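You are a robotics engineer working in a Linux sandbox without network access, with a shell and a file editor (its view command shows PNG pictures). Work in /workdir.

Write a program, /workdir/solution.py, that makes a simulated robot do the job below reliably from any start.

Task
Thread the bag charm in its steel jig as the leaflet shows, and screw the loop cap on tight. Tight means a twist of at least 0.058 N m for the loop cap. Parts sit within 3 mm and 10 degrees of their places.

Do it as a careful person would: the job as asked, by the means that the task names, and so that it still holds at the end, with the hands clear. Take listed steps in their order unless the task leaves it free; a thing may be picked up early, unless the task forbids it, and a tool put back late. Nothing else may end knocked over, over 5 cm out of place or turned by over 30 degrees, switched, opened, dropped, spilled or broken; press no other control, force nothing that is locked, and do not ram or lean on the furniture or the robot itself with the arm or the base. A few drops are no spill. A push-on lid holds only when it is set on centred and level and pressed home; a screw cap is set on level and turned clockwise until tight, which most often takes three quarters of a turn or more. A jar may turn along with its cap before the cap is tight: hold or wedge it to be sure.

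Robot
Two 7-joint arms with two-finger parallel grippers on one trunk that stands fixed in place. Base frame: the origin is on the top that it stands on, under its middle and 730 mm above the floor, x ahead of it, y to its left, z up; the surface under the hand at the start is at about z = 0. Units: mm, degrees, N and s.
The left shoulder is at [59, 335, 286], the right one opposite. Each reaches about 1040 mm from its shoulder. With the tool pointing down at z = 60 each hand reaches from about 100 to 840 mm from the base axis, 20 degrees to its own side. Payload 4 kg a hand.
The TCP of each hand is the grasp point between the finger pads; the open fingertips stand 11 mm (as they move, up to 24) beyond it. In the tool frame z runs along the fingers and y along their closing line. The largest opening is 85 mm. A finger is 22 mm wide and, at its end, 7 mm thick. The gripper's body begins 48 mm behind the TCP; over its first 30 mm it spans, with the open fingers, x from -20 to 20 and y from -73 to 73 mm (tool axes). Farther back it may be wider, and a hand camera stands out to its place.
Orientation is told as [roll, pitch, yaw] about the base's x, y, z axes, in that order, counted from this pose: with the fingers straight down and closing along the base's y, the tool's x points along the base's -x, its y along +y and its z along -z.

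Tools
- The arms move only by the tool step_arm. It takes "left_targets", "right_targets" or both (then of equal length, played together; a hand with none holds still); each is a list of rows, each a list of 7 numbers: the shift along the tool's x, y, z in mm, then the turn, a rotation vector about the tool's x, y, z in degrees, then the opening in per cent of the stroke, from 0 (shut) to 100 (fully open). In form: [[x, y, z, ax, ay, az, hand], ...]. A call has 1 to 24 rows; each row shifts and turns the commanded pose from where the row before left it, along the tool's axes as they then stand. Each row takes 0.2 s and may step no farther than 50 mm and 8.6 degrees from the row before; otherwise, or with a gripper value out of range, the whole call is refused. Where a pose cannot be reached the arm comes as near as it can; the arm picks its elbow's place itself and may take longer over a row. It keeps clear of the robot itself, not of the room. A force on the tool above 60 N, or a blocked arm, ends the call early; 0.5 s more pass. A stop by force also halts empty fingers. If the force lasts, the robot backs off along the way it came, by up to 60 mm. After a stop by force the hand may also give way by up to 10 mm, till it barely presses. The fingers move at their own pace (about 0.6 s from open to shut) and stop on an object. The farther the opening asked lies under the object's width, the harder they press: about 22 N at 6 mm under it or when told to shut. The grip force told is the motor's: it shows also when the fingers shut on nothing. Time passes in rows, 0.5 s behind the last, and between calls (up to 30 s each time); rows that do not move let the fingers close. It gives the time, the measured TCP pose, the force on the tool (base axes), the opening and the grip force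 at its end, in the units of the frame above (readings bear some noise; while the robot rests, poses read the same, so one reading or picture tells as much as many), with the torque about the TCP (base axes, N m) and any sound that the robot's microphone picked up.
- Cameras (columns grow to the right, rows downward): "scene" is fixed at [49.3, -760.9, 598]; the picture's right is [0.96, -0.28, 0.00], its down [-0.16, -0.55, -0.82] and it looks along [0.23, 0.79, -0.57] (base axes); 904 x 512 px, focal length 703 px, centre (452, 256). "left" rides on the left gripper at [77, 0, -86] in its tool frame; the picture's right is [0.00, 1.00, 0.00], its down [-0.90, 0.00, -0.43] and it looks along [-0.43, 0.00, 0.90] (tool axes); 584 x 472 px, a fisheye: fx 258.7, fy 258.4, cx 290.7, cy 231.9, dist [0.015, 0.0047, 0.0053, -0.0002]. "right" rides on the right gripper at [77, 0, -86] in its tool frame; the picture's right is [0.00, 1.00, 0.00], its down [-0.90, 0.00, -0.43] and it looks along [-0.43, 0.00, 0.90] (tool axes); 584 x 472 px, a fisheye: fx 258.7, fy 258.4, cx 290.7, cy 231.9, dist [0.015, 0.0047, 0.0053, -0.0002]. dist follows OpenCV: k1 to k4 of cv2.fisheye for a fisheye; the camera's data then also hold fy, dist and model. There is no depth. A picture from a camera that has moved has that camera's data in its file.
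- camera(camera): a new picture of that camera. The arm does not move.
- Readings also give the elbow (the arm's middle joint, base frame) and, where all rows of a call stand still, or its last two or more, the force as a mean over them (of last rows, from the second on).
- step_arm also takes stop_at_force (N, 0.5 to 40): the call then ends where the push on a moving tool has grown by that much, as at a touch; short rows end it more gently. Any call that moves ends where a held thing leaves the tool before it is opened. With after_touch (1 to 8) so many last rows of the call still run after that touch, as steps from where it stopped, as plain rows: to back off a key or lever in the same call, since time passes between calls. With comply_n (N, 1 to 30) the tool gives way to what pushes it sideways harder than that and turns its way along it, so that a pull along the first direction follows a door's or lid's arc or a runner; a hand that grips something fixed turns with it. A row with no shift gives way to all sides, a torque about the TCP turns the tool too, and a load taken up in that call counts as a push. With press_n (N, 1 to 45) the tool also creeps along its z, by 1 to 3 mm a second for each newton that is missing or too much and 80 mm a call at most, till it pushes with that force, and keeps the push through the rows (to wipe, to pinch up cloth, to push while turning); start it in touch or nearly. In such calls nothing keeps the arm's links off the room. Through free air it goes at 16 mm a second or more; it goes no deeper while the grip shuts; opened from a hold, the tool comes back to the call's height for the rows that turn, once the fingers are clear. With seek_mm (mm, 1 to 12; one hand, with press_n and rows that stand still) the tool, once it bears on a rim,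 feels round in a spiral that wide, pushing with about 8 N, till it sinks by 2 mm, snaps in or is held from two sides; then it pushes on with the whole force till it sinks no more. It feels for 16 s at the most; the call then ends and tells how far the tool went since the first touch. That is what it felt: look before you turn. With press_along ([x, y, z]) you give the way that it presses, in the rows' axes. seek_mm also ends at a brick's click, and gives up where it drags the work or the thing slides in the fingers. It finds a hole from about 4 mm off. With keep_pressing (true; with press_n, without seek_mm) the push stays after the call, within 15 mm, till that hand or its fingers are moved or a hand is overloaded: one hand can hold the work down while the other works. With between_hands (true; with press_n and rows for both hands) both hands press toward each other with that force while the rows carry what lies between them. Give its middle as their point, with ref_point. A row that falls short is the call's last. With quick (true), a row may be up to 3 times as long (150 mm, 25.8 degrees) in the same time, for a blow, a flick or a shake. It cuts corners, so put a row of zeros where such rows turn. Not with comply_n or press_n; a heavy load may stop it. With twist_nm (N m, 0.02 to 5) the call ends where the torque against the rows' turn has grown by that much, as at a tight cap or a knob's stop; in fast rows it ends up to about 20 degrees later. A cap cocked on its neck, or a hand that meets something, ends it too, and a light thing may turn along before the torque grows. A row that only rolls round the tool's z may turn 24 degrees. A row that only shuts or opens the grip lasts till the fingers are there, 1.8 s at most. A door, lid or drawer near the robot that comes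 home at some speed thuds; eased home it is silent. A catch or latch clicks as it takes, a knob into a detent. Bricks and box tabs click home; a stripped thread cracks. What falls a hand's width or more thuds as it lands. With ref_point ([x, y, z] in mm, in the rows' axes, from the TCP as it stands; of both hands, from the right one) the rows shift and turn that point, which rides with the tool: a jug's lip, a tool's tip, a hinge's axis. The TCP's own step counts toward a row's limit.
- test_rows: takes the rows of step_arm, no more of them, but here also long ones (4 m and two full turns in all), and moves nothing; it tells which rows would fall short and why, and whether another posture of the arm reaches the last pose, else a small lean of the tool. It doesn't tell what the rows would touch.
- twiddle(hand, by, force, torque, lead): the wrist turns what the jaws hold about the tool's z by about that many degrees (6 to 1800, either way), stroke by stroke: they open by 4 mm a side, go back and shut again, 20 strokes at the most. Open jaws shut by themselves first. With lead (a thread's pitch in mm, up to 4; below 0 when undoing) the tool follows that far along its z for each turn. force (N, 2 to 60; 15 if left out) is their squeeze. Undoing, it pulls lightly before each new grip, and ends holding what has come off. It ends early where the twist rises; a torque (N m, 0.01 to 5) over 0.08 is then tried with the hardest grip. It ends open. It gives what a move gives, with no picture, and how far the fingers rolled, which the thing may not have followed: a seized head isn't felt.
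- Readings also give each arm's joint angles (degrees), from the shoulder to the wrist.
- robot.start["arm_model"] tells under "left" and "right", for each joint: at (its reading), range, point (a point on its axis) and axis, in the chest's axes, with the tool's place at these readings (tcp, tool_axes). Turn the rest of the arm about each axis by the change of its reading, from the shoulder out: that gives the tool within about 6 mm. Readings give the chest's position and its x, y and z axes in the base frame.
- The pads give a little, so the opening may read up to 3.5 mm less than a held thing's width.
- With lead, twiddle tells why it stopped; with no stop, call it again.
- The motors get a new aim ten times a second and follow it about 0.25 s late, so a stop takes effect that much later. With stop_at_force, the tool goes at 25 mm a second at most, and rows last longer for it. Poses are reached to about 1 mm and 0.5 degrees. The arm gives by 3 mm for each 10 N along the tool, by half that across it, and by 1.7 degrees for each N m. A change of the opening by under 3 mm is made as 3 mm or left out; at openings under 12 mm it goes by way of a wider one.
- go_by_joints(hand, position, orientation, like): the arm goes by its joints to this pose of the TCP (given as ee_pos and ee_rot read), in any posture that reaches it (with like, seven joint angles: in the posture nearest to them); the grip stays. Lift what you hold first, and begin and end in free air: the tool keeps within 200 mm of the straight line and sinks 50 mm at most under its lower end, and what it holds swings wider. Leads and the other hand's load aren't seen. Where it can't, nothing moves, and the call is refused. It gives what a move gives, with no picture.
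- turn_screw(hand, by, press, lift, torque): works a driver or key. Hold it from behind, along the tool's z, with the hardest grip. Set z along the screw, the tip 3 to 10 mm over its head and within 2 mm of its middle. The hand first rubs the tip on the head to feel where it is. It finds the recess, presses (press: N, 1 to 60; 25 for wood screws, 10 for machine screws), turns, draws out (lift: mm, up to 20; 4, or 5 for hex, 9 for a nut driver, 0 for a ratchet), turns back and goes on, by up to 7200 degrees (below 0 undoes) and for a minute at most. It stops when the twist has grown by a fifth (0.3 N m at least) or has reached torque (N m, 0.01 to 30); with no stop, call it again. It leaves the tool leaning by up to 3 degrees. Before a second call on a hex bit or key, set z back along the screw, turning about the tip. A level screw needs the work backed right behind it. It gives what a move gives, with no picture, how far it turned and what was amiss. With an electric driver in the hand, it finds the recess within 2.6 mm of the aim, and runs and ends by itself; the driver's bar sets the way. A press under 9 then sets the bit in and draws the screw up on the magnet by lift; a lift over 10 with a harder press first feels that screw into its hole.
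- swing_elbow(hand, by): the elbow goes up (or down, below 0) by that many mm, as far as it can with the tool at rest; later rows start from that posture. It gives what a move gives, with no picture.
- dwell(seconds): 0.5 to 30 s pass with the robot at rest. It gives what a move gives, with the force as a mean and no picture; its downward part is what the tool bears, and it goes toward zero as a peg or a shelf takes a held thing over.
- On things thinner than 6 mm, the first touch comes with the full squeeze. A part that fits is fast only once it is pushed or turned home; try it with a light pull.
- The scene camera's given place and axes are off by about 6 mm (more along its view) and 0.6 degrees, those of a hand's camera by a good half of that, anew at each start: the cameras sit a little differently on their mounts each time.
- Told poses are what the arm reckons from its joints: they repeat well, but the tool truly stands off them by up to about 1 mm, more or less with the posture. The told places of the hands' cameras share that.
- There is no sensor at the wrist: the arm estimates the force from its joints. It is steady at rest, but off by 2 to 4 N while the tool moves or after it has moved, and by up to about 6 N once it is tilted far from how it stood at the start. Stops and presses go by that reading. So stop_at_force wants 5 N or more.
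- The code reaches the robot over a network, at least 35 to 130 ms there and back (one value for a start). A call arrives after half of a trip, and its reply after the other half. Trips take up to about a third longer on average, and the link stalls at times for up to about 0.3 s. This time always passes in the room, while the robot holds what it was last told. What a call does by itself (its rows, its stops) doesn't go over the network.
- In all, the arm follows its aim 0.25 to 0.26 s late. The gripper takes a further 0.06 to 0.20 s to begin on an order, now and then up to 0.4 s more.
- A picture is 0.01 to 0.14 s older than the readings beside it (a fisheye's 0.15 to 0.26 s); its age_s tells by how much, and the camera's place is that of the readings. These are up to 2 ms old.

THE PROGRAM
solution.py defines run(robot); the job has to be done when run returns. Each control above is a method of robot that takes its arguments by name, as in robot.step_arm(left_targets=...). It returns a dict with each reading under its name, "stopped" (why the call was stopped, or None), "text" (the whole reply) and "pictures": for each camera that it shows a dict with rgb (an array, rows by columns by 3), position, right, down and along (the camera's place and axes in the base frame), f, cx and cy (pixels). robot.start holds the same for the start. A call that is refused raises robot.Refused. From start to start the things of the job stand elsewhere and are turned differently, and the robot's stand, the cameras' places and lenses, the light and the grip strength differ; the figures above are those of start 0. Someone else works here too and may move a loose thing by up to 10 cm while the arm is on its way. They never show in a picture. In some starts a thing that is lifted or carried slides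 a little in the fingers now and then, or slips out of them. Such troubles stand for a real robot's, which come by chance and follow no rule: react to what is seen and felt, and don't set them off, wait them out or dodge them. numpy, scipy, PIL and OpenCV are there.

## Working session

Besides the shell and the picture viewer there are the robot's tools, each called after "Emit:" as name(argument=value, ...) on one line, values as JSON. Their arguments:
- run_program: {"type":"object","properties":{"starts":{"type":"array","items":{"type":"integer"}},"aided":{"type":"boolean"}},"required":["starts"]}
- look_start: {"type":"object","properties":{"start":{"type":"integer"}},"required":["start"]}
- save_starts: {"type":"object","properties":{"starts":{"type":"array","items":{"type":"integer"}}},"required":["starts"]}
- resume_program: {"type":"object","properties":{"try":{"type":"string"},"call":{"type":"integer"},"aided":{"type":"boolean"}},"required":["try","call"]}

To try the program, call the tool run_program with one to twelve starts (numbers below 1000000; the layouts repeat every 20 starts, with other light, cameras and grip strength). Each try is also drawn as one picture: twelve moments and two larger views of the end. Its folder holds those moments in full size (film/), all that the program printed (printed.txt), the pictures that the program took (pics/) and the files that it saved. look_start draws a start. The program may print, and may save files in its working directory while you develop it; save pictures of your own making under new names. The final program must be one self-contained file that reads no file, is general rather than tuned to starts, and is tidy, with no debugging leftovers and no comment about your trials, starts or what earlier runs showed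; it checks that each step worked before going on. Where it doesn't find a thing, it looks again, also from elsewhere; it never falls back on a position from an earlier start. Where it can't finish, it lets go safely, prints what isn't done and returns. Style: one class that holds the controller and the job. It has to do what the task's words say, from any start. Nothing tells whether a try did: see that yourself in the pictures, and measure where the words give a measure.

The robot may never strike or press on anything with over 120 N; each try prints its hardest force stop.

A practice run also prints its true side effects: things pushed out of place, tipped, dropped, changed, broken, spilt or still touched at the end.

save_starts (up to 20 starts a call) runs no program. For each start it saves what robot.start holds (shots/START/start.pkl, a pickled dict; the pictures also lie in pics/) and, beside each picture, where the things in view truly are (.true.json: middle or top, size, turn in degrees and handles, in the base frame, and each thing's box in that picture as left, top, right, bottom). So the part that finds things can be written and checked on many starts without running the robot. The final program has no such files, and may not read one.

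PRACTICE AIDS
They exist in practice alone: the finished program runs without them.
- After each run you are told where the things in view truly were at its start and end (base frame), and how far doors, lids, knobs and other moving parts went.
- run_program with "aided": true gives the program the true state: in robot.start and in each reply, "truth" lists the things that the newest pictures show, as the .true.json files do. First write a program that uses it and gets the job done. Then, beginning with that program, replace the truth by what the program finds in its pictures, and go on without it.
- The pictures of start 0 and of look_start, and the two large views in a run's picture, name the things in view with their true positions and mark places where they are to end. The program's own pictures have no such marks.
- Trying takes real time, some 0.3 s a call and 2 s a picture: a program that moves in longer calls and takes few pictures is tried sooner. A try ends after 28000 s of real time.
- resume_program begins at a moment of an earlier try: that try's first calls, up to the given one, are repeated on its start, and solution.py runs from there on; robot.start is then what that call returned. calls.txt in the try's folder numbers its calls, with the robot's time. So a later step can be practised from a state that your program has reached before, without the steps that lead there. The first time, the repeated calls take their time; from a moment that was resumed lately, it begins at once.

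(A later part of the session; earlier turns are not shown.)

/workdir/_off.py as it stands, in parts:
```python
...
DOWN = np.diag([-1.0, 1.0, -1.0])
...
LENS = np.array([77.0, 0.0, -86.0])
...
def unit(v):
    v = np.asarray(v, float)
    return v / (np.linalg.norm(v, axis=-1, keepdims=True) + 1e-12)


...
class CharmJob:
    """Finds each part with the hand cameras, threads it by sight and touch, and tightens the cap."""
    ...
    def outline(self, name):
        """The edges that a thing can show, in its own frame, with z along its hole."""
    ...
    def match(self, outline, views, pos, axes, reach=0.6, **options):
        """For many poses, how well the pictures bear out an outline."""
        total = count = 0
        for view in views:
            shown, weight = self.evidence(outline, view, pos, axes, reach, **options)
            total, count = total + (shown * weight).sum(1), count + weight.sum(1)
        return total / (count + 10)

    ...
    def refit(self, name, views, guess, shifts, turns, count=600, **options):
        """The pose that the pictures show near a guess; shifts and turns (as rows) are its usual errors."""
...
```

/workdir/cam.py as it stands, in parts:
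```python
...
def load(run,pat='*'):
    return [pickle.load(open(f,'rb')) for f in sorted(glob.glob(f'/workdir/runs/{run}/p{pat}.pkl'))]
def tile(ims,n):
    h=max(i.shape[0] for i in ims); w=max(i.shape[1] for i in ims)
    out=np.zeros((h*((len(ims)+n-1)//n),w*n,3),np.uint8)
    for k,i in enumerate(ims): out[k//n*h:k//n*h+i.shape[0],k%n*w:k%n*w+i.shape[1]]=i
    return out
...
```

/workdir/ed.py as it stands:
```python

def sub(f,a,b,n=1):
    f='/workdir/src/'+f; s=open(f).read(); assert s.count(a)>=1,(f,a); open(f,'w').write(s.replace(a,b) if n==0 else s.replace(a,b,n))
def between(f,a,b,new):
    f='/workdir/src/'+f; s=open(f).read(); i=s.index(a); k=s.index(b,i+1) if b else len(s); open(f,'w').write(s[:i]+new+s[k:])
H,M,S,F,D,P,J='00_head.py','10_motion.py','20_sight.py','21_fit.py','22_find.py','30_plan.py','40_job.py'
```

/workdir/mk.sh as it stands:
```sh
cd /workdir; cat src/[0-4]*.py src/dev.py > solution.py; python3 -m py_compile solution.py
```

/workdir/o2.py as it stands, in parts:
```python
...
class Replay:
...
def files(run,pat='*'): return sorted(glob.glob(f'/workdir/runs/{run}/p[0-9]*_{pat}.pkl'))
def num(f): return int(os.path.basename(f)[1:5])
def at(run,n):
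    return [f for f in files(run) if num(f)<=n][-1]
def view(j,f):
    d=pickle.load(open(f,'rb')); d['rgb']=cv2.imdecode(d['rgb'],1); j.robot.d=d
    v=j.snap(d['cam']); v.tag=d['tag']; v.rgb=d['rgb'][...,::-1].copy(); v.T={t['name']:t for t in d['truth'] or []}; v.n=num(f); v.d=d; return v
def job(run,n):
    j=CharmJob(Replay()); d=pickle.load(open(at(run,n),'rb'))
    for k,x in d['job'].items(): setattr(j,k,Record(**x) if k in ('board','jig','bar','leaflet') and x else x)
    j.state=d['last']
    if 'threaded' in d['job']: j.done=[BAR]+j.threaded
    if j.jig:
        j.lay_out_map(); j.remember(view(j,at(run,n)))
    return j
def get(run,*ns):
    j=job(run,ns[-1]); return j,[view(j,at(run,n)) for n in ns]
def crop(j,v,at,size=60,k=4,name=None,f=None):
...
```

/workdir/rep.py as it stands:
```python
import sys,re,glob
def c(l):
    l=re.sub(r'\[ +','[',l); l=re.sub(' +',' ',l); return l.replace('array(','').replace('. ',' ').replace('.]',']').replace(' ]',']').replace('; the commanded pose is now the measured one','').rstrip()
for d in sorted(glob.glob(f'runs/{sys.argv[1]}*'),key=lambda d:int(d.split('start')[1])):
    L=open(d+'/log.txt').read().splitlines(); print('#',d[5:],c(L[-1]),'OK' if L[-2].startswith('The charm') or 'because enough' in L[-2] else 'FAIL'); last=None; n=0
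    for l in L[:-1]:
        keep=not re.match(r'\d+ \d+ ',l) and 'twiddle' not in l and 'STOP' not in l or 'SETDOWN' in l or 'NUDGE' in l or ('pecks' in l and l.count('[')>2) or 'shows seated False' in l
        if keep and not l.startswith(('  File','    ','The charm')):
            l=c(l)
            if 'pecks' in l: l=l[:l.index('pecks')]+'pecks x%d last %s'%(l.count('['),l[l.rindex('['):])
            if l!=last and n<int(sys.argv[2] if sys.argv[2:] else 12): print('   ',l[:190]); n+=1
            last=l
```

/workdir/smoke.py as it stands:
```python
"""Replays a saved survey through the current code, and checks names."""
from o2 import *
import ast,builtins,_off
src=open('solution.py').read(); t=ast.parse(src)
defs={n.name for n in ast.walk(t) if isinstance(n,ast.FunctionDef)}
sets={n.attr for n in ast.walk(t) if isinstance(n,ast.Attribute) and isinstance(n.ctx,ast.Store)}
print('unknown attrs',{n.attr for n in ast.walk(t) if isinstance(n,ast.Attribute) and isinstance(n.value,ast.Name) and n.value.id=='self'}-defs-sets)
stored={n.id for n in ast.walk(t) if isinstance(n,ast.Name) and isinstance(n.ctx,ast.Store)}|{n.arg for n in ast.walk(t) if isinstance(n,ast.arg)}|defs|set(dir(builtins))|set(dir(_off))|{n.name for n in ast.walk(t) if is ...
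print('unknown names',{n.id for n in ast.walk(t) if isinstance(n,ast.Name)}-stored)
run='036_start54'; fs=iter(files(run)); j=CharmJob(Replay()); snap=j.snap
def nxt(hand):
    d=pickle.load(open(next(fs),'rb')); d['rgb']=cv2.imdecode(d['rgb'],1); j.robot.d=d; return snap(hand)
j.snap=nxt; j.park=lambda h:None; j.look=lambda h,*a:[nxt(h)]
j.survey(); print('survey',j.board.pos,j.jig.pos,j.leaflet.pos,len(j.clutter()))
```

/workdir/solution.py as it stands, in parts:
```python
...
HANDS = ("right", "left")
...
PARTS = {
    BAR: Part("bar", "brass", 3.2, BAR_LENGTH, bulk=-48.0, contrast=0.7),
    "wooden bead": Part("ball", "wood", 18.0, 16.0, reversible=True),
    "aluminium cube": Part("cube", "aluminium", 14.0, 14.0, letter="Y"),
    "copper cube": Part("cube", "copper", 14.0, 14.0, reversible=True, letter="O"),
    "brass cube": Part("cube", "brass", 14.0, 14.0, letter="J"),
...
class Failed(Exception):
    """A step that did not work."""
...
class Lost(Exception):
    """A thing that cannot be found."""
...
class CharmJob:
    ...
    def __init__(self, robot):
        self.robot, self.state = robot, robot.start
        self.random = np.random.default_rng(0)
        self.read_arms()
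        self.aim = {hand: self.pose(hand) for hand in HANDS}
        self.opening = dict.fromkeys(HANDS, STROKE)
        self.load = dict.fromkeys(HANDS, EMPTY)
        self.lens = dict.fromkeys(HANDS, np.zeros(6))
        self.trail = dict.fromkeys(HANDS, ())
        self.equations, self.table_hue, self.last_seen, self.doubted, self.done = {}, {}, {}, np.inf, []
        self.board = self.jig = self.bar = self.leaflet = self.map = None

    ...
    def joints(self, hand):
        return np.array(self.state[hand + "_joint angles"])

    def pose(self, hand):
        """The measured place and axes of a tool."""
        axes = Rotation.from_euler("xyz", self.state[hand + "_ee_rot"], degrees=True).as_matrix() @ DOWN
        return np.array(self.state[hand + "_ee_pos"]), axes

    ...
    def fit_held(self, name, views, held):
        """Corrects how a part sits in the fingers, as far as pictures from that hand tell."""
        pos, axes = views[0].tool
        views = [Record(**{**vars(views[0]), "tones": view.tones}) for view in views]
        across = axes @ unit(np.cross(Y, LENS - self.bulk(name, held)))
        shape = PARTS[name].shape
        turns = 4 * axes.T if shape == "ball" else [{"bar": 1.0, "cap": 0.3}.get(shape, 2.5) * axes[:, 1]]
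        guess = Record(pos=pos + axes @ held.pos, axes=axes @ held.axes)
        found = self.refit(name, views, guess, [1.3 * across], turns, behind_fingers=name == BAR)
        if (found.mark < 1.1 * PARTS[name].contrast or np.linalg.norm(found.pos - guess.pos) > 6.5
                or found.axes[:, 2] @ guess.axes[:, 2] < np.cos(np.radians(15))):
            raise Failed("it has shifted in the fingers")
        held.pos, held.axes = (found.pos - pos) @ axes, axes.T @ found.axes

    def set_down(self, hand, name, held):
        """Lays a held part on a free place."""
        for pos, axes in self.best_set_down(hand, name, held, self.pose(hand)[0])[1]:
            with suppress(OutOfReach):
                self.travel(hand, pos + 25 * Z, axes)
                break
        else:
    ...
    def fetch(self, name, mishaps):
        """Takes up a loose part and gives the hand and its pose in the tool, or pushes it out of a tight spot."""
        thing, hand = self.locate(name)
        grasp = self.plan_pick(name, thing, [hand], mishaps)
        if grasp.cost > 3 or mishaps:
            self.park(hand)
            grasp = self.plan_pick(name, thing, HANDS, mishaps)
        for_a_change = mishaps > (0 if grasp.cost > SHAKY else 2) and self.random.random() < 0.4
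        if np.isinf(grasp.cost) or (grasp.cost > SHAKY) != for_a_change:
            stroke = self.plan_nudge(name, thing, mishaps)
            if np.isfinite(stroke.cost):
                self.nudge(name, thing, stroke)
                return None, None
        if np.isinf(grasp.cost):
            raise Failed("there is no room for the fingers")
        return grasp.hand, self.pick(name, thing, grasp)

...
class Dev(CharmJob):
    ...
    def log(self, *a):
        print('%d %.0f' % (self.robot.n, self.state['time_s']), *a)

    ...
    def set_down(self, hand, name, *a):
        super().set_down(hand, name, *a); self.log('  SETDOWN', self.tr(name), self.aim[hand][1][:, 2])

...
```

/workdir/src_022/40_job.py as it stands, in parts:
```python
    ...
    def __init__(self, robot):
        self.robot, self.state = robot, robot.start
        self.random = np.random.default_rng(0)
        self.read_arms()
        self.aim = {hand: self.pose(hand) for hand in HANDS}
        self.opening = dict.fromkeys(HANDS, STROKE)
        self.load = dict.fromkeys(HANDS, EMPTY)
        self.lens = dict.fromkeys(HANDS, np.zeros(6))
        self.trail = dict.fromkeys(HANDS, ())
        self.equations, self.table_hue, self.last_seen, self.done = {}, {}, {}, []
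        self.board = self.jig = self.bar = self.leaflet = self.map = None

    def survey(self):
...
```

View /workdir/v.png

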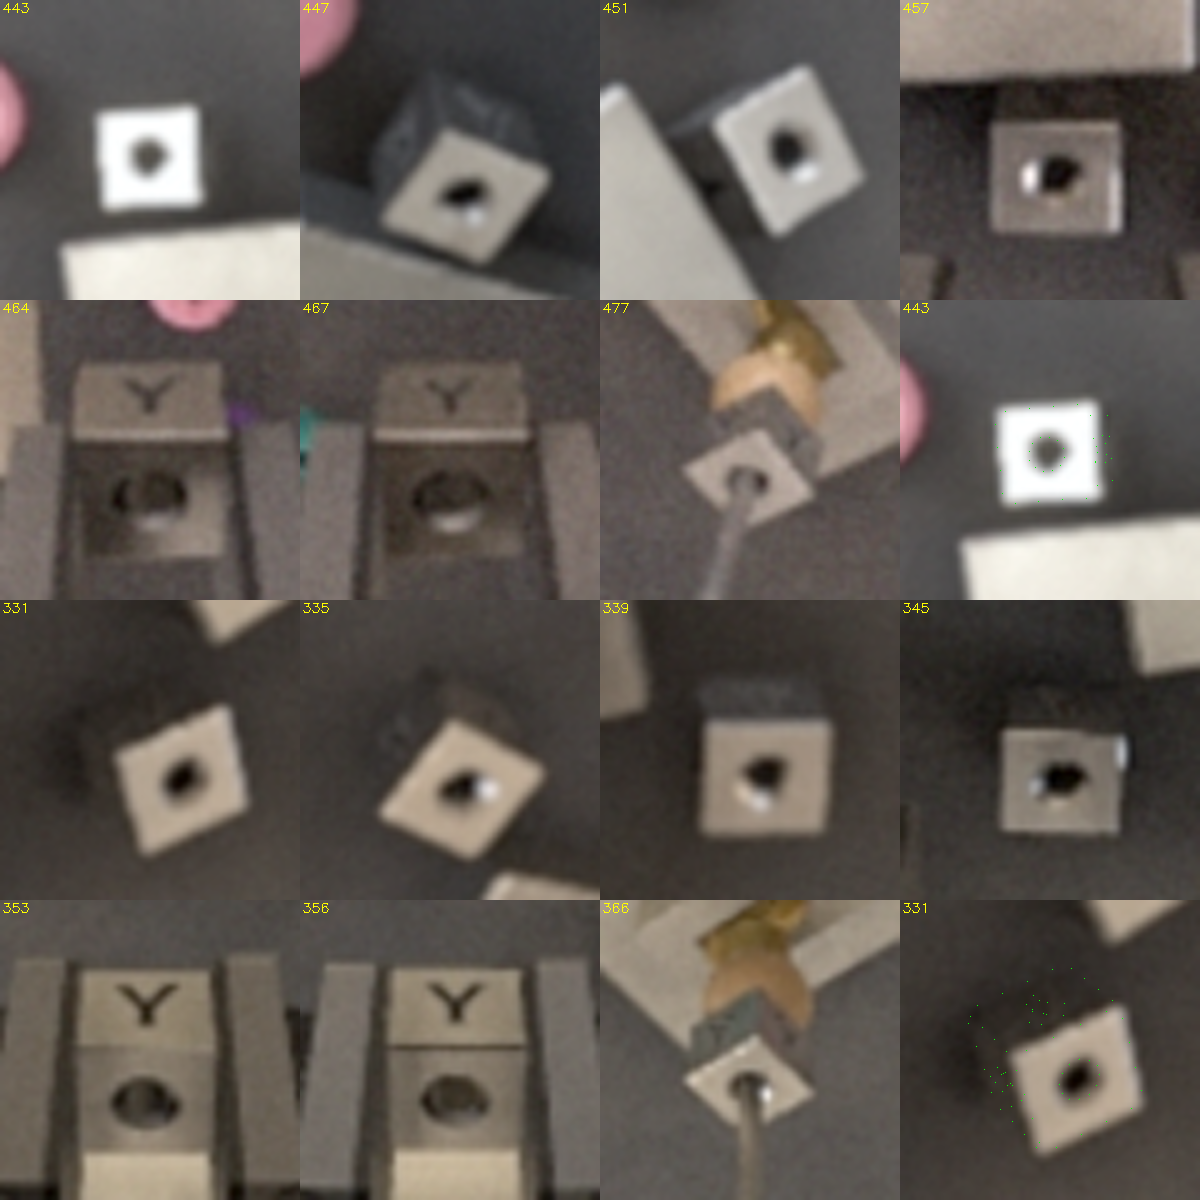

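```bash
cd /workdir && cat > ud2.py <<'E'
from o2 import *
K=int(sys.argv[1]); hs=sorted(glob.glob('runs/0[34]*/h[0-9]*.pkl')); ims=[]
for h in hs[K::2]:
    name,ns,held=pickle.load(open(h,'rb'))
    if name not in ('aluminium cube','brass cube'): continue
    run=h.split('/')[1]
    if not files(run): continue
    try:
        j=CharmJob(Replay()); d=pickle.load(open(at(run,ns[-1]),'rb')); j.lens=d['job']['lens']; j.state=d['last']
        vs=[view(j,at(run,n)) for n in ns]
    except Exception as e: continue
    if name not in vs[0].T: continue
    pos,axes=vs[0].tool; views=[Record(**{**vars(vs[0]),'tones':v.tones}) for v in vs]; held=Record(**held)
    across=axes@unit(np.cross(Y,LENS-held.pos)); g=Record(pos=pos+axes@held.pos,axes=axes@held.axes)
    f=j.refit(name,views,g,[1.3*across],[2.5*axes[:,1]],behind_fingers=False)
    m=j.match(j.outline(name),views,np.array([f.pos]*2),np.array([f.axes,f.axes@DOWN]),behind_fingers=False)
    f2=j.refit(name,views,Record(pos=g.pos,axes=g.axes@DOWN),[1.3*across],[2.5*axes[:,1]],behind_fingers=False)
    s=unit(LENS-held.pos)@held.axes
    print(name[:3],'%.2f %.2f m %.2f'%(m[0]-m[1],f.mark-f2.mark,f.mark),'facing %.2f'%abs(s[:2]).max(),'tilt',vs[0].T[name]['tilt'],run,ns[0],flush=True)
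E
(python3 ud2.py 0 > a0.txt 2>&1 & python3 ud2.py 1 > a1.txt 2>&1; wait); cat a0.txt a1.txt | wc -l; for n in alu bra; do cat a0.txt a1.txt | grep ^$n | sort -k2 -g | awk 'NR<=16 || NR%10==0'; done
```

```text
123
alu -0.34 -0.34 m 1.66 facing 0.59 tilt 180 038_start58 353
alu -0.21 -0.23 m 1.24 facing 0.54 tilt 180 038_start54 464
alu -0.00 -0.00 m 2.11 facing 0.20 tilt 0 042_start75 285
alu -0.00 -0.00 m 2.24 facing 0.20 tilt 0 042_start68 1577
alu -0.00 -0.00 m 2.26 facing 0.18 tilt 1 036_start53 141
alu -0.00 -0.00 m 2.48 facing 0.19 tilt 0 042_start73 307
alu -0.00 -0.00 m 2.49 facing 0.12 tilt 2 034_start48 135
alu -0.00 -0.00 m 2.65 facing 0.14 tilt 0 046_start56 209
alu 0.00 -0.00 m 2.36 facing 0.21 tilt 0 039_start65 443
alu 0.00 -0.00 m 2.37 facing 0.18 tilt 2 045_start53 142
alu 0.00 -0.00 m 2.44 facing 0.21 tilt 0 042_start54 800
alu 0.00 0.00 m 2.37 facing 0.00 tilt 12 036_start53 153
alu 0.00 0.00 m 2.40 facing 0.19 tilt 1 046_start53 142
alu 0.00 0.00 m 2.43 facing 0.00 tilt 13 034_start43 318
alu 0.00 0.00 m 2.49 facing 0.19 tilt 1 042_start64 364
alu 0.00 0.00 m 2.62 facing 0.22 tilt 0 034_start43 306
alu 0.13 0.12 m 1.35 facing 0.76 tilt 90 042_start54 179
alu 0.30 0.29 m 1.55 facing 0.59 tilt 0 036_start60 117
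alu 0.37 0.37 m 1.84 facing 0.59 tilt 0 031_start36 121
alu 0.43 0.42 m 1.67 facing 0.60 tilt 0 034_start41 118
alu 0.47 0.47 m 2.06 facing 0.69 tilt 0 042_start69 321
bra -0.00 -0.00 m 2.32 facing 0.19 tilt 3 046_start56 745
bra -0.00 -0.00 m 2.55 facing 0.01 tilt 13 036_start55 304
bra -0.00 -0.00 m 2.61 facing 0.20 tilt 1 036_start55 292
bra -0.00 -0.00 m 2.70 facing 0.14 tilt 1 046_start57 349
bra -0.00 -0.00 m 2.75 facing 0.13 tilt 0 031_start21 301
bra 0.00 -0.00 m 2.40 facing 0.07 tilt 2 046_start53 332
bra 0.00 -0.00 m 2.62 facing 0.12 tilt 1 042_start64 659
bra 0.00 -0.01 m 2.38 facing 0.24 tilt 3 042_start68 2231
bra 0.00 0.00 m 2.70 facing 0.14 tilt 0 034_start41 340
bra 0.00 0.00 m 2.76 facing 0.20 tilt 0 034_start49 292
bra 0.00 0.01 m 2.51 facing 0.14 tilt 0 042_start69 722
bra 0.01 -0.01 m 2.73 facing 0.22 tilt 1 042_start73 532
bra 0.01 -0.04 m 2.73 facing 0.29 tilt 1 045_start56 497
bra 0.01 0.00 m 2.69 facing 0.21 tilt 1 039_start61 837
bra 0.01 0.02 m 2.53 facing 0.21 tilt 0 031_start24 753
bra 0.11 0.10 m 2.16 facing 0.56 tilt 0 038_start62 485
bra 0.12 0.12 m 2.18 facing 0.59 tilt 1 031_start30 195
bra 0.15 0.14 m 2.15 facing 0.59 tilt 0 036_start59 246
bra 0.17 0.16 m 2.13 facing 0.68 tilt 0 031_start36 251
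bra 0.19 0.18 m 2.37 facing 0.68 tilt 0 034_start43 403
```

```bash
cd /workdir && cat > e.py <<'E'
from ed import *
sub(J,'''        held.pos, held.axes = (found.pos - pos) @ axes, axes.T @ found.axes
''','''        held.pos, held.axes = (found.pos - pos) @ axes, axes.T @ found.axes
        if shape == "cube" and not PARTS[name].reversible:
            upright, inverted = self.match(self.outline(name), views, np.array([found.pos] * 2),
                                           found.axes @ [np.eye(3), DOWN], behind_fingers=False)
            if inverted > upright + 0.06:
                held.axes, self.inverted = held.axes @ DOWN, True
                raise Failed("its letter is upside down")
''')
sub(J,'''        thing, hand = self.locate(name)
''','''        thing, hand = self.locate(name)
        # A standing cube's letter is hard to read: what was read in the fingers holds until it lies on its side.
        self.inverted &= abs(thing.axes[2, 2]) > 0.9
        if self.inverted and thing.axes[2, 2] > 0:
            thing.axes = thing.axes @ DOWN
''')
sub(H,'''        self.equations, self.table_hue, self.last_seen, self.doubted, self.done = {}, {}, {}, np.inf, []
''','''        self.equations, self.table_hue, self.last_seen, self.done = {}, {}, {}, []
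        self.doubted, self.inverted = np.inf, False
''')
E
python3 e.py; cat > src/flip.py <<'E'

class Stress(Dev):
    stage = {}
    def locate(self, name):
        thing, hand = super().locate(name)
        if name in ('aluminium cube', 'brass cube'):
            s = self.stage.get(name, 0)
            if s == 0: thing.axes = thing.axes @ DOWN
            if s == 1 and thing.axes[2, 2] < -0.9: thing.axes = thing.axes @ DOWN; self.log('  SETDOWN FOOLED')
        return thing, hand
    def deliver(self, hand, name, held):
        if name in ('aluminium cube', 'brass cube') and not self.stage.get(name):
            self.stage[name] = 1; self.set_down(hand, name, held); raise Failed('placed')
        return super().deliver(hand, name, held)
    def free_places(self, near):
        return [p for p in super().free_places(near) if p[2] > 0] or super().free_places(near)
    def thread(self, name):
        if name == 'pink bead': raise Lost('enough')
        super().thread(name)
Dev = Stress
E
bash mk.sh; cat src/flip.py >> solution.py; python3 smoke.py; awk 'length>120{print FILENAME": "FNR}' src/[0-5]*.py
```

```text
unknown attrs {'stage', 'KEEP'}
unknown names {'contextlib', 'pickle', 'Spy', 'Stress', 'traceback', 'time'}
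survey [205.8   41.87   0.  ] [185.87  41.98   0.  ] [365.11  91.05   0.  ] 10
```

Emit:
run_program(starts=[60,61,54,58], aided=true)

```text
start 60: the program ran to its end; ended at 1855 s after 731 calls; force stops 0; side effects: none; picture: runs/048_start60/film.png
truly, at the start (base frame, mm): charm bar middle [428.0, 116.0, 72.0], turned -90.0 degrees; wooden bead middle [361.0, -302.0, 8.0], turned -68.0 degrees; aluminium cube middle [227.0, 44.0, 7.0], turned -106.0 degrees; copper cube middle [184.0, 20.0, 7.0], turned -119.0 degrees; brass cube middle [168.0, -154.0, 7.0], turned -13.0 degrees; pink bead middle [413.0, 10.0, 14.0], turned -158.0 degrees; teal bead middle [202.0, -85.0, 8.0], turned -151.0 degrees; loop cap middle [294.0, 60.0, 16.0], turned 34.0 degrees; leaflet middle [618.0, -32.0, 133.0], turned -91.0 degrees; blue cloth middle [451.0, -468.0, 16.0], its own corners [[498.0, -569.0, 5.0], [446.0, -472.0, 1.0], [360.0, -358.0, 1.0], [518.0, -488.0, 1.0]], 26% lying open; beading jig middle [336.0, -9.0, 23.0], turned -90.0 degrees; black work board middle [356.0, -9.0, 12.0], turned -90.0 degrees; white bead middle [356.0, -164.0, 14.0], turned -90.0 degrees; purple bead middle [294.0, -104.0, 17.0], turned -90.0 degrees
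truly, at the end (base frame, mm): charm bar middle [336.0, -9.0, 84.0], turned -90.0 degrees; wooden bead middle [336.0, -9.0, 65.0], turned -129.0 degrees; aluminium cube middle [335.0, -9.0, 80.0], turned 179.0 degrees; copper cube middle [336.0, -9.0, 94.0], turned 180.0 degrees; brass cube middle [337.0, -9.0, 108.0], turned 2.0 degrees; pink bead middle [413.0, 10.0, 14.0], turned -158.0 degrees; teal bead middle [202.0, -85.0, 8.0], turned -151.0 degrees; loop cap middle [294.0, 60.0, 16.0], turned 34.0 degrees

start 61: the program ran to its end; ended at 2009 s after 806 calls; force stops 0; side effects: none; picture: runs/048_start61/film.png
truly, at the start (base frame, mm): charm bar middle [328.0, 116.0, 72.0], turned -90.0 degrees; wooden bead middle [92.0, 93.0, 8.0], turned -48.0 degrees; aluminium cube middle [186.0, 227.0, 7.0], turned 134.0 degrees; copper cube middle [266.0, 168.0, 16.0], turned -124.0 degrees; brass cube middle [92.0, -27.0, 7.0], turned 78.0 degrees; pink bead middle [56.0, -226.0, 5.0], turned 33.0 degrees; teal bead middle [45.0, 117.0, 8.0], turned -112.0 degrees; loop cap middle [292.0, 69.0, 16.0], turned -68.0 degrees; leaflet middle [499.0, -6.0, 133.0], turned -90.0 degrees; beading jig middle [236.0, -9.0, 23.0], turned -90.0 degrees; black work board middle [256.0, -9.0, 12.0], turned -90.0 degrees; purple bead middle [194.0, -104.0, 17.0], turned -90.0 degrees; white bead middle [256.0, -164.0, 14.0], turned -90.0 degrees
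truly, at the end (base frame, mm): charm bar middle [236.0, -9.0, 84.0], turned -90.0 degrees; wooden bead middle [235.0, -8.0, 65.0], turned -43.0 degrees; aluminium cube middle [236.0, -8.0, 80.0], turned 91.0 degrees; copper cube middle [235.0, -9.0, 94.0], turned -1.0 degrees; brass cube middle [235.0, -8.0, 108.0], turned 0.0 degrees; pink bead middle [56.0, -226.0, 5.0], turned 33.0 degrees; teal bead middle [45.0, 117.0, 8.0], turned -112.0 degrees; loop cap middle [292.0, 69.0, 16.0], turned -68.0 degrees

start 54: the program ran to its end; ended at 2448 s after 1043 calls; force stops 0; side effects: none; picture: runs/048_start54/film.png
truly, at the start (base frame, mm): charm bar middle [278.0, 166.0, 72.0], turned -90.0 degrees; wooden bead middle [297.0, -93.0, 17.0], turned 140.0 degrees; aluminium cube middle [52.0, 112.0, 7.0], turned 73.0 degrees; copper cube middle [315.0, 53.0, 16.0], turned -158.0 degrees; brass cube middle [311.0, 155.0, 16.0], turned 136.0 degrees; pink bead middle [103.0, -9.0, 14.0], turned -109.0 degrees; teal bead middle [218.0, -55.0, 17.0], turned -130.0 degrees; loop cap middle [337.0, 214.0, 7.0], turned 10.0 degrees; leaflet middle [466.0, 88.0, 133.0], turned -91.0 degrees; beading jig middle [186.0, 41.0, 23.0], turned -90.0 degrees; black work board middle [206.0, 41.0, 12.0], turned -90.0 degrees; white bead middle [206.0, -114.0, 14.0], turned -90.0 degrees; purple bead middle [144.0, -54.0, 17.0], turned -90.0 degrees
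truly, at the end (base frame, mm): charm bar middle [186.0, 41.0, 84.0], turned -90.0 degrees; wooden bead middle [187.0, 41.0, 65.0], turned -93.0 degrees; aluminium cube middle [186.0, 41.0, 80.0], turned -1.0 degrees; copper cube middle [186.0, 41.0, 94.0], turned 90.0 degrees; brass cube middle [187.0, 41.0, 108.0], turned 0.0 degrees; pink bead middle [103.0, -9.0, 14.0], turned -109.0 degrees; teal bead middle [218.0, -55.0, 17.0], turned -130.0 degrees; loop cap middle [337.0, 214.0, 7.0], turned 10.0 degrees

start 58: the program ran to its end; ended at 2007 s after 806 calls; force stops 0; side effects: none; picture: runs/048_start58/film.png
truly, at the start (base frame, mm): charm bar middle [328.0, 66.0, 72.0], turned -90.0 degrees; wooden bead middle [128.0, 62.0, 8.0], turned -48.0 degrees; aluminium cube middle [99.0, -29.0, 7.0], turned -59.0 degrees; copper cube middle [386.0, 190.0, 7.0], turned 55.0 degrees; brass cube middle [348.0, -53.0, 16.0], turned -38.0 degrees; pink bead middle [260.0, 8.0, 14.0], turned 37.0 degrees; teal bead middle [162.0, -91.0, 17.0], turned 117.0 degrees; loop cap middle [107.0, -181.0, 7.0], turned 60.0 degrees; leaflet middle [524.0, -81.0, 133.0], turned -92.0 degrees; white bead middle [256.0, -214.0, 14.0], turned -90.0 degrees; purple bead middle [194.0, -154.0, 17.0], turned -90.0 degrees; beading jig middle [236.0, -59.0, 23.0], turned -90.0 degrees; blue cloth middle [351.0, -519.0, 16.0], its own corners [[398.0, -619.0, 5.0], [346.0, -522.0, 1.0], [260.0, -408.0, 1.0], [418.0, -538.0, 1.0]], 26% lying open; black work board middle [256.0, -59.0, 12.0], turned -90.0 degrees
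truly, at the end (base frame, mm): charm bar middle [236.0, -59.0, 84.0], turned -90.0 degrees; wooden bead middle [235.0, -59.0, 65.0], turned 70.0 degrees; aluminium cube middle [236.0, -59.0, 80.0], turned 90.0 degrees; copper cube middle [236.0, -59.0, 94.0], turned 180.0 degrees; brass cube middle [235.0, -59.0, 108.0], turned 91.0 degrees; pink bead middle [260.0, 8.0, 14.0], turned 37.0 degrees; teal bead middle [162.0, -91.0, 17.0], turned 117.0 degrees; loop cap middle [107.0, -181.0, 7.0], turned 60.0 degrees
```

```bash
cd /workdir && python3 rep.py 048 40 | grep -v REFUSED | sed 's/SETDOWN (\[[^]]*\]),//' | cut -c1-110;  for f in runs/048*/log.txt; do awk '/== /{n=$4" "$5} /shows seated True/ && (n=="aluminium cube"||n=="brass cube"){print n, ($NF>90?"UPSIDE-DOWN":"upright")}' $f; done | sort | uniq -c; bash mk.sh; cat >> solution.py <<'E'

class Stress(Dev):
    def thread(self, name):
        if name == 'copper cube': raise Lost('enough')
        super().thread(name)
    def clear_hands(self):
        for h in HANDS: self.log('  at', h, self.pose(h)[0], self.state[h + '_ft_force'], self.joints(h), self.state['stopped'])
        self.log([l for l in self.state['text'].splitlines() if not l.startswith(('left', 'right', 'chest', 'time'))])
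        super().clear_hands()
Dev = Stress
E
python3 smoke.py
```

```text
# 048_start54 1041 2448 END cpu 167 OK
     HEARD 78 thud
    84 185 shows seated False [185.5 45.7 65] m 0.52 tilt 0 yaw 3 err [-99.5 117.7 47] T yaw -88 tilt 145
    87 189 shows seated False [181.4 36.4 65] m 0.44 tilt 0 yaw 0 err [-103.6 108.4 47] T yaw -88 tilt 145
    90 196 shows seated False [185.7 42.6 64.9] m 0.48 tilt 0 yaw -3 err [-99.3 114.6 46.9] T yaw -88 tilt 145
    wooden bead: it is not in its place
    148 323  'T yaw -68 tilt 98') [0.1 0.1 -1]
    223 485  'T yaw 30 tilt 0') [-0.1 -0.1 -1]
    266 596  'T yaw 180 tilt 90') [-0.1 0.1 -1]
    299 671  'T yaw 0 tilt 180') [0.1 -0.1 -1]
    327 744  'T yaw -180 tilt 90') [0.1 -0.1 -1]
    358 822  'T yaw 0 tilt 180') [0.1 -0.1 -1]
    386 897  'T yaw 180 tilt 90') [0.1 -0.1 -1]
    417 972  'T yaw 0 tilt 180') [0.1 -0.1 -1]
    aluminium cube: the right arm was stopped on its way (stopped (right hand): the held thing left the tool)
    498 1176  'T yaw -6 tilt 90') [0 0.1 -1]
    aluminium cube: it is not to be seen where it lay
    574 1347  'T yaw 119 tilt 180') [-0.1 0.1 -1]
    aluminium cube: placed
    639 1512  'T yaw 120 tilt 180') [0.1 -0.1 -1]
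    aluminium cube: its letter is upside down
    679 1607 SETDOWN FOOLED
    699 1651  'T yaw -8 tilt 90') [-0.1 0.1 -1]
    724 1713 NUDGE [274.1 110.3 16] ([304., 90., 16]), 'T yaw -8 tilt 90')
    756 1789  'T yaw -89 tilt 0') [0.1 -0.1 -1]
    768 1821 SETDOWN FOOLED
     HEARD 816 thud
    copper cube: the part has slipped from the fingers
    915 2137  'T yaw -60 tilt 0') [-0.1 0.1 -1]
    946 2214  'T yaw -180 tilt 90') [-0 -0.1 -1]
    brass cube: the left arm was stopped on its way (stopped (left hand): the held thing left the tool)
    1012 2381 SETDOWN FOOLED
    Stopped, because enough Not done: placing the pink bead, placing the teal bead, placing the loop cap, tigh
# 048_start58 804 2007 END cpu 130 OK
     SLOW 122 74 deg 6.4 s cpu 0.0 stand 44 column 259 79 other 315 left [38 38 -0 117 -49 66 -92] [-2 52 0 14
    132 283  'T yaw 178 tilt 90') [0.1 -0.1 -1]
    160 343  'T yaw 62 tilt 180') [-0.1 -0.1 -1]
    aluminium cube: placed
    200 451 SETDOWN FOOLED
    225 512  'T yaw 60 tilt 180') [-0.1 -0.1 -1]
    aluminium cube: its letter is upside down
    265 628 SETDOWN FOOLED
    283 672  'T yaw 180 tilt 90') [0.1 0.1 -1]
    aluminium cube: it is not to be seen where it lay
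    352 845 NUDGE [324.4 -133.8 16] ([356., -115., 16]), 'T yaw 180 tilt 90')
    375 913 NUDGE [355.4 -114.8 16] ([319., -117., 16]), 'T yaw 180 tilt 90')
    516 1271  'T yaw 151 tilt 90') [0 0.1 -1]
    560 1379  'T yaw 150 tilt 180') [-0.1 -0.1 -1]
    brass cube: placed
    600 1484 SETDOWN FOOLED
    626 1532  'T yaw -121 tilt 180') [-0.1 0.1 -1]
    brass cube: its letter is upside down
    666 1644 SETDOWN FOOLED
    685 1688  'T yaw 1 tilt 90') [-0.1 -0.1 -1]
    brass cube: the left arm was stopped on its way (stopped (left hand): the held thing left the tool)
    Stopped, because enough Not done: placing the pink bead, placing the teal bead, placing the loop cap, tigh
# 048_start60 728 1855 END cpu 124 OK
    126 304  'T yaw 0 tilt 90') [-0 -0.1 -1]
    aluminium cube: it is not to be seen where it lay
    201 508  'T yaw -153 tilt 180') [-0.1 0.1 -1]
    aluminium cube: placed
    241 629 SETDOWN FOOLED
    267 678  'T yaw -150 tilt 180') [0.1 -0.1 -1]
    aluminium cube: its letter is upside down
    308 806 SETDOWN FOOLED
    319 839 NUDGE [423.6 -48 16] ([441., -79., 16]), 'T yaw -151 tilt 180')
    331 868 SETDOWN FOOLED
    342 898 NUDGE [440.8 -78.2 16] ([452., -112., 16]), 'T yaw -164 tilt 180')
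    353 919 SETDOWN FOOLED
    364 954 NUDGE [451.1 -112 16] ([450., -76., 16]), 'T yaw -179 tilt 180')
    376 982 SETDOWN FOOLED
    394 1027  'T yaw 178 tilt 90') [0.1 0.1 -1]
     SLOW 501 93 deg 7.7 s cpu 0.0 stand 134 column 74 79 other 51 left [57 57 -4 61 -27 96 140] [72 69 0 45 2
    509 1280  'T yaw -179 tilt 90') [0.1 0.1 -1]
    538 1341  'T yaw -120 tilt 180') [0.1 0.1 -1]
    brass cube: placed
    577 1464 SETDOWN FOOLED
    603 1518  'T yaw 120 tilt 180') [-0.1 0.1 -1]
    brass cube: its letter is upside down
    642 1634 SETDOWN FOOLED
    660 1675  'T yaw 0 tilt 90') [-0 -0.1 -1]
    Stopped, because enough Not done: placing the pink bead, placing the teal bead, placing the loop cap, tigh
# 048_start61 802 2009 END cpu 125 OK
    122 279  'T yaw -11 tilt 90') [0.1 -0.1 -1]
    165 372  'T yaw -10 tilt 90') [0.1 0.1 -1]
    aluminium cube: it is not to be seen where it lay
    245 586  'T yaw 1 tilt 180') [0.1 0.1 -1]
    aluminium cube: placed
    286 712 SETDOWN FOOLED
    311 755  'T yaw -120 tilt 180') [0.1 0.1 -1]
    aluminium cube: its letter is upside down
     SLOW 363 162 deg 10.9 s cpu 0.0 stand 195 column 218 79 other 254 left [35 34 -2 114 -76 52 -14] [28 48 0
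    370 925  'T yaw -9 tilt 90') [-0.1 -0.1 -1]
    394 991 NUDGE [323.4 -85.4 16] ([334., -51., 16]), 'T yaw -10 tilt 90')
    aluminium cube: it is not to be seen where it lay
    551 1398  'T yaw -90 tilt 0') [0.1 0.1 -1]
    595 1509  'T yaw 176 tilt 90') [0.1 -0.1 -1]
    638 1609  'T yaw -61 tilt 180') [-0.1 0 -1]
    brass cube: placed
    678 1729 SETDOWN FOOLED
    703 1767  'T yaw -60 tilt 180') [0 0.1 -1]
    brass cube: its letter is upside down
    743 1886 SETDOWN FOOLED
    763 1926  'T yaw 180 tilt 90') [0 0.1 -1]
    Stopped, because enough Not done: placing the pink bead, placing the teal bead, placing the loop cap, tigh
      4 aluminium cube upright
      1 brass cube UPSIDE-DOWN
      3 brass cube upright
unknown attrs {'KEEP'}
unknown names {'Spy', 'time', 'Stress', 'contextlib', 'pickle', 'traceback'}
survey [205.8   41.87   0.  ] [185.87  41.98   0.  ] [365.11  91.05   0.  ] 10
```

```bash
cd /workdir && tail -n 16 runs/048_start54/log.txt | cut -c1-180; cat > ud.py <<'E'
from o2 import *
run='048_start54'; name='brass cube'; fs=files(run)[-7:]
j=job(run,num(fs[-1])); vs=[view(j,f) for f in fs]
cv2.imwrite('v.png',tile([crop(j,v,v.T[name]['centre'],size=60,k=4) for v in vs],4))
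E
python3 ud.py
```

```text
964 2262   hover [271.9  36.1  16. ] m 0.94 tilt 90 yaw -32 err [-1.1 -0.9  0. ] T yaw -180 tilt 90
   STOP 969 go_by_joints stopped (left hand): the held thing left the tool; the commanded pose is now the measured one
brass cube: the left arm was stopped on its way (stopped (left hand): the held thing left the tool; the commanded pose is now the measured one)
1012 2381   fit brass cube [1004, 1008, 1012] [228.4 -27.6  16. ] m 2.27 tilt 180 yaw 39 err [-0.6  0.4  0. ] T yaw -142 tilt 180
1012 2381   fit loop cap [1004, 1008, 1012] [230. -28.  16.] m 1.76 tilt 1 yaw 142 err [-107. -242.    9.] T yaw 10 tilt 90
1012 2381   shows locate True 
1012 2381   SETDOWN FOOLED
1012 2381   plan 4.5 right seat [ 1.6  0.  19.6] z [ 0.1  0.1 -1. ] gap 30.0 0.2s
1013 2386   plan 2.1 left seat [-3.4  0.  20.4] z [ 0.2  0.2 -1. ] gap 30.0 0.2s
1017 2396   hover [229.3 -27.4  16. ] m 1.99 tilt 0 yaw -141 err [0.3 0.6 0. ] T yaw -142 tilt 180
1029 2420   bar tip [-0.3 -0.4] m 1.37 jig [185.9  41.8] -0.0 1.29 [186.  41.  84.] T yaw -90 tilt 0
1029 2420   held [-3.9  0.  20.4] -> [-4.   0.  20.3] turn [-0.  0.  0.] m 1.48 true [-3.8 -0.9 20.3] T yaw 0 tilt 180
1031 2427   pecks [  0.4   0.2 -11.9]
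1038 2438   shows seated True [187.2  41.8 108. ] m 1.14 tilt 0 yaw 0 err [0.2 0.8 0. ] T yaw 0 tilt 180
Stopped, because enough. Not done: placing the pink bead, placing the teal bead, placing the loop cap, tightening the cap.
1041 2448 END cpu 167
```

View /workdir/v.png

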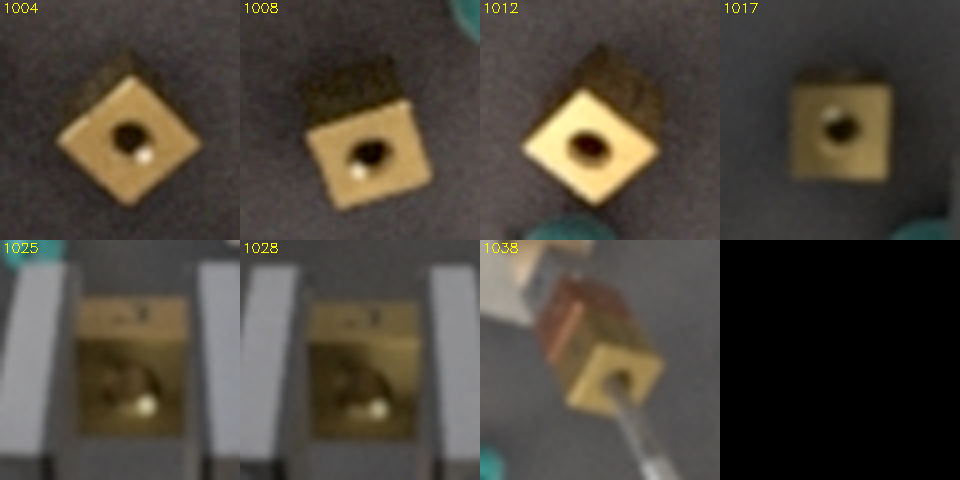

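```bash
cd /workdir && ls && ls src && wc -l src/*.py good_047.py && diff <(cat src/[0-5]*.py) good_047.py
```

```text
__pycache__
_off.py
a0.txt
a1.txt
al.py
base.py
cal.pkl
cam.py
e.py
e1.py
ed.py
endv.py
fake.py
fin.py
final.py
ft.pkl
ft.py
ft2.py
ft3.py
good_041.py
good_047.py
hb.py
hs.py
jw.py
kn.py
lf1.py
lf2.py
lf3.py
lf4.py
lf5.py
m1.py
m2.py
mk.sh
mk_exp.py
mk_exp.sh
nz.py
o2.py
off.py
pics
q.py
rc.py
rep.py
rg.py
runs
sd.py
sd2.py
sh.py
short.py
shots
sl.py
smoke.py
solution.py
src
src_018
src_022
src_026
src_034
src_039
src_041
src_046
start0
stat.py.txt
t1.py
t2.py
t3.py
t_avg.py
t_b.py
t_bar2.py
t_bf.py
t_cal.py
t_cal2.py
t_cal3.py
t_conf.py
t_fit.py
t_held2.py
t_hold.py
t_nudge.py
t_plan.py
t_rod.py
t_seq.py
t_spot.py
t_tag.py
t_tmp.py
t_way.py
tb.py
tr.py
ud.py
ud2.py
v
v.png
w26.py
ways.py
00_head.py
10_motion.py
20_sight.py
21_fit.py
22_find.py
30_plan.py
40_job.py
50_run.py
aided.py
am.py
dev.py
dev_init.py
drop.py
flip.py
foot.py
hold.py
stress.py
   116 src/00_head.py
   307 src/10_motion.py
   120 src/20_sight.py
   195 src/21_fit.py
   184 src/22_find.py
   186 src/30_plan.py
   476 src/40_job.py
     4 src/50_run.py
   148 src/aided.py
     1 src/am.py
   143 src/dev.py
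     9 src/dev_init.py
    15 src/drop.py
    20 src/flip.py
    29 src/foot.py
    16 src/hold.py
    24 src/stress.py
  1577 good_047.py
  3570 total
113,114c113
<         self.equations, self.table_hue, self.last_seen, self.done = {}, {}, {}, []
<         self.doubted, self.inverted = np.inf, False
---
>         self.equations, self.table_hue, self.last_seen, self.doubted, self.done = {}, {}, {}, np.inf, []
1304,1309d1302
<         if shape == "cube" and not PARTS[name].reversible:
<             upright, inverted = self.match(self.outline(name), views, np.array([found.pos] * 2),
<                                            found.axes @ [np.eye(3), DOWN], behind_fingers=False)
<             if inverted > upright + 0.06:
<                 held.axes, self.inverted = held.axes @ DOWN, True
<                 raise Failed("its letter is upside down")
1400,1403d1392
<         # A standing cube's letter is hard to read: what was read in the fingers holds until it lies on its side.
<         self.inverted &= abs(thing.axes[2, 2]) > 0.9
<         if self.inverted and thing.axes[2, 2] > 0:
<             thing.axes = thing.axes @ DOWN
```

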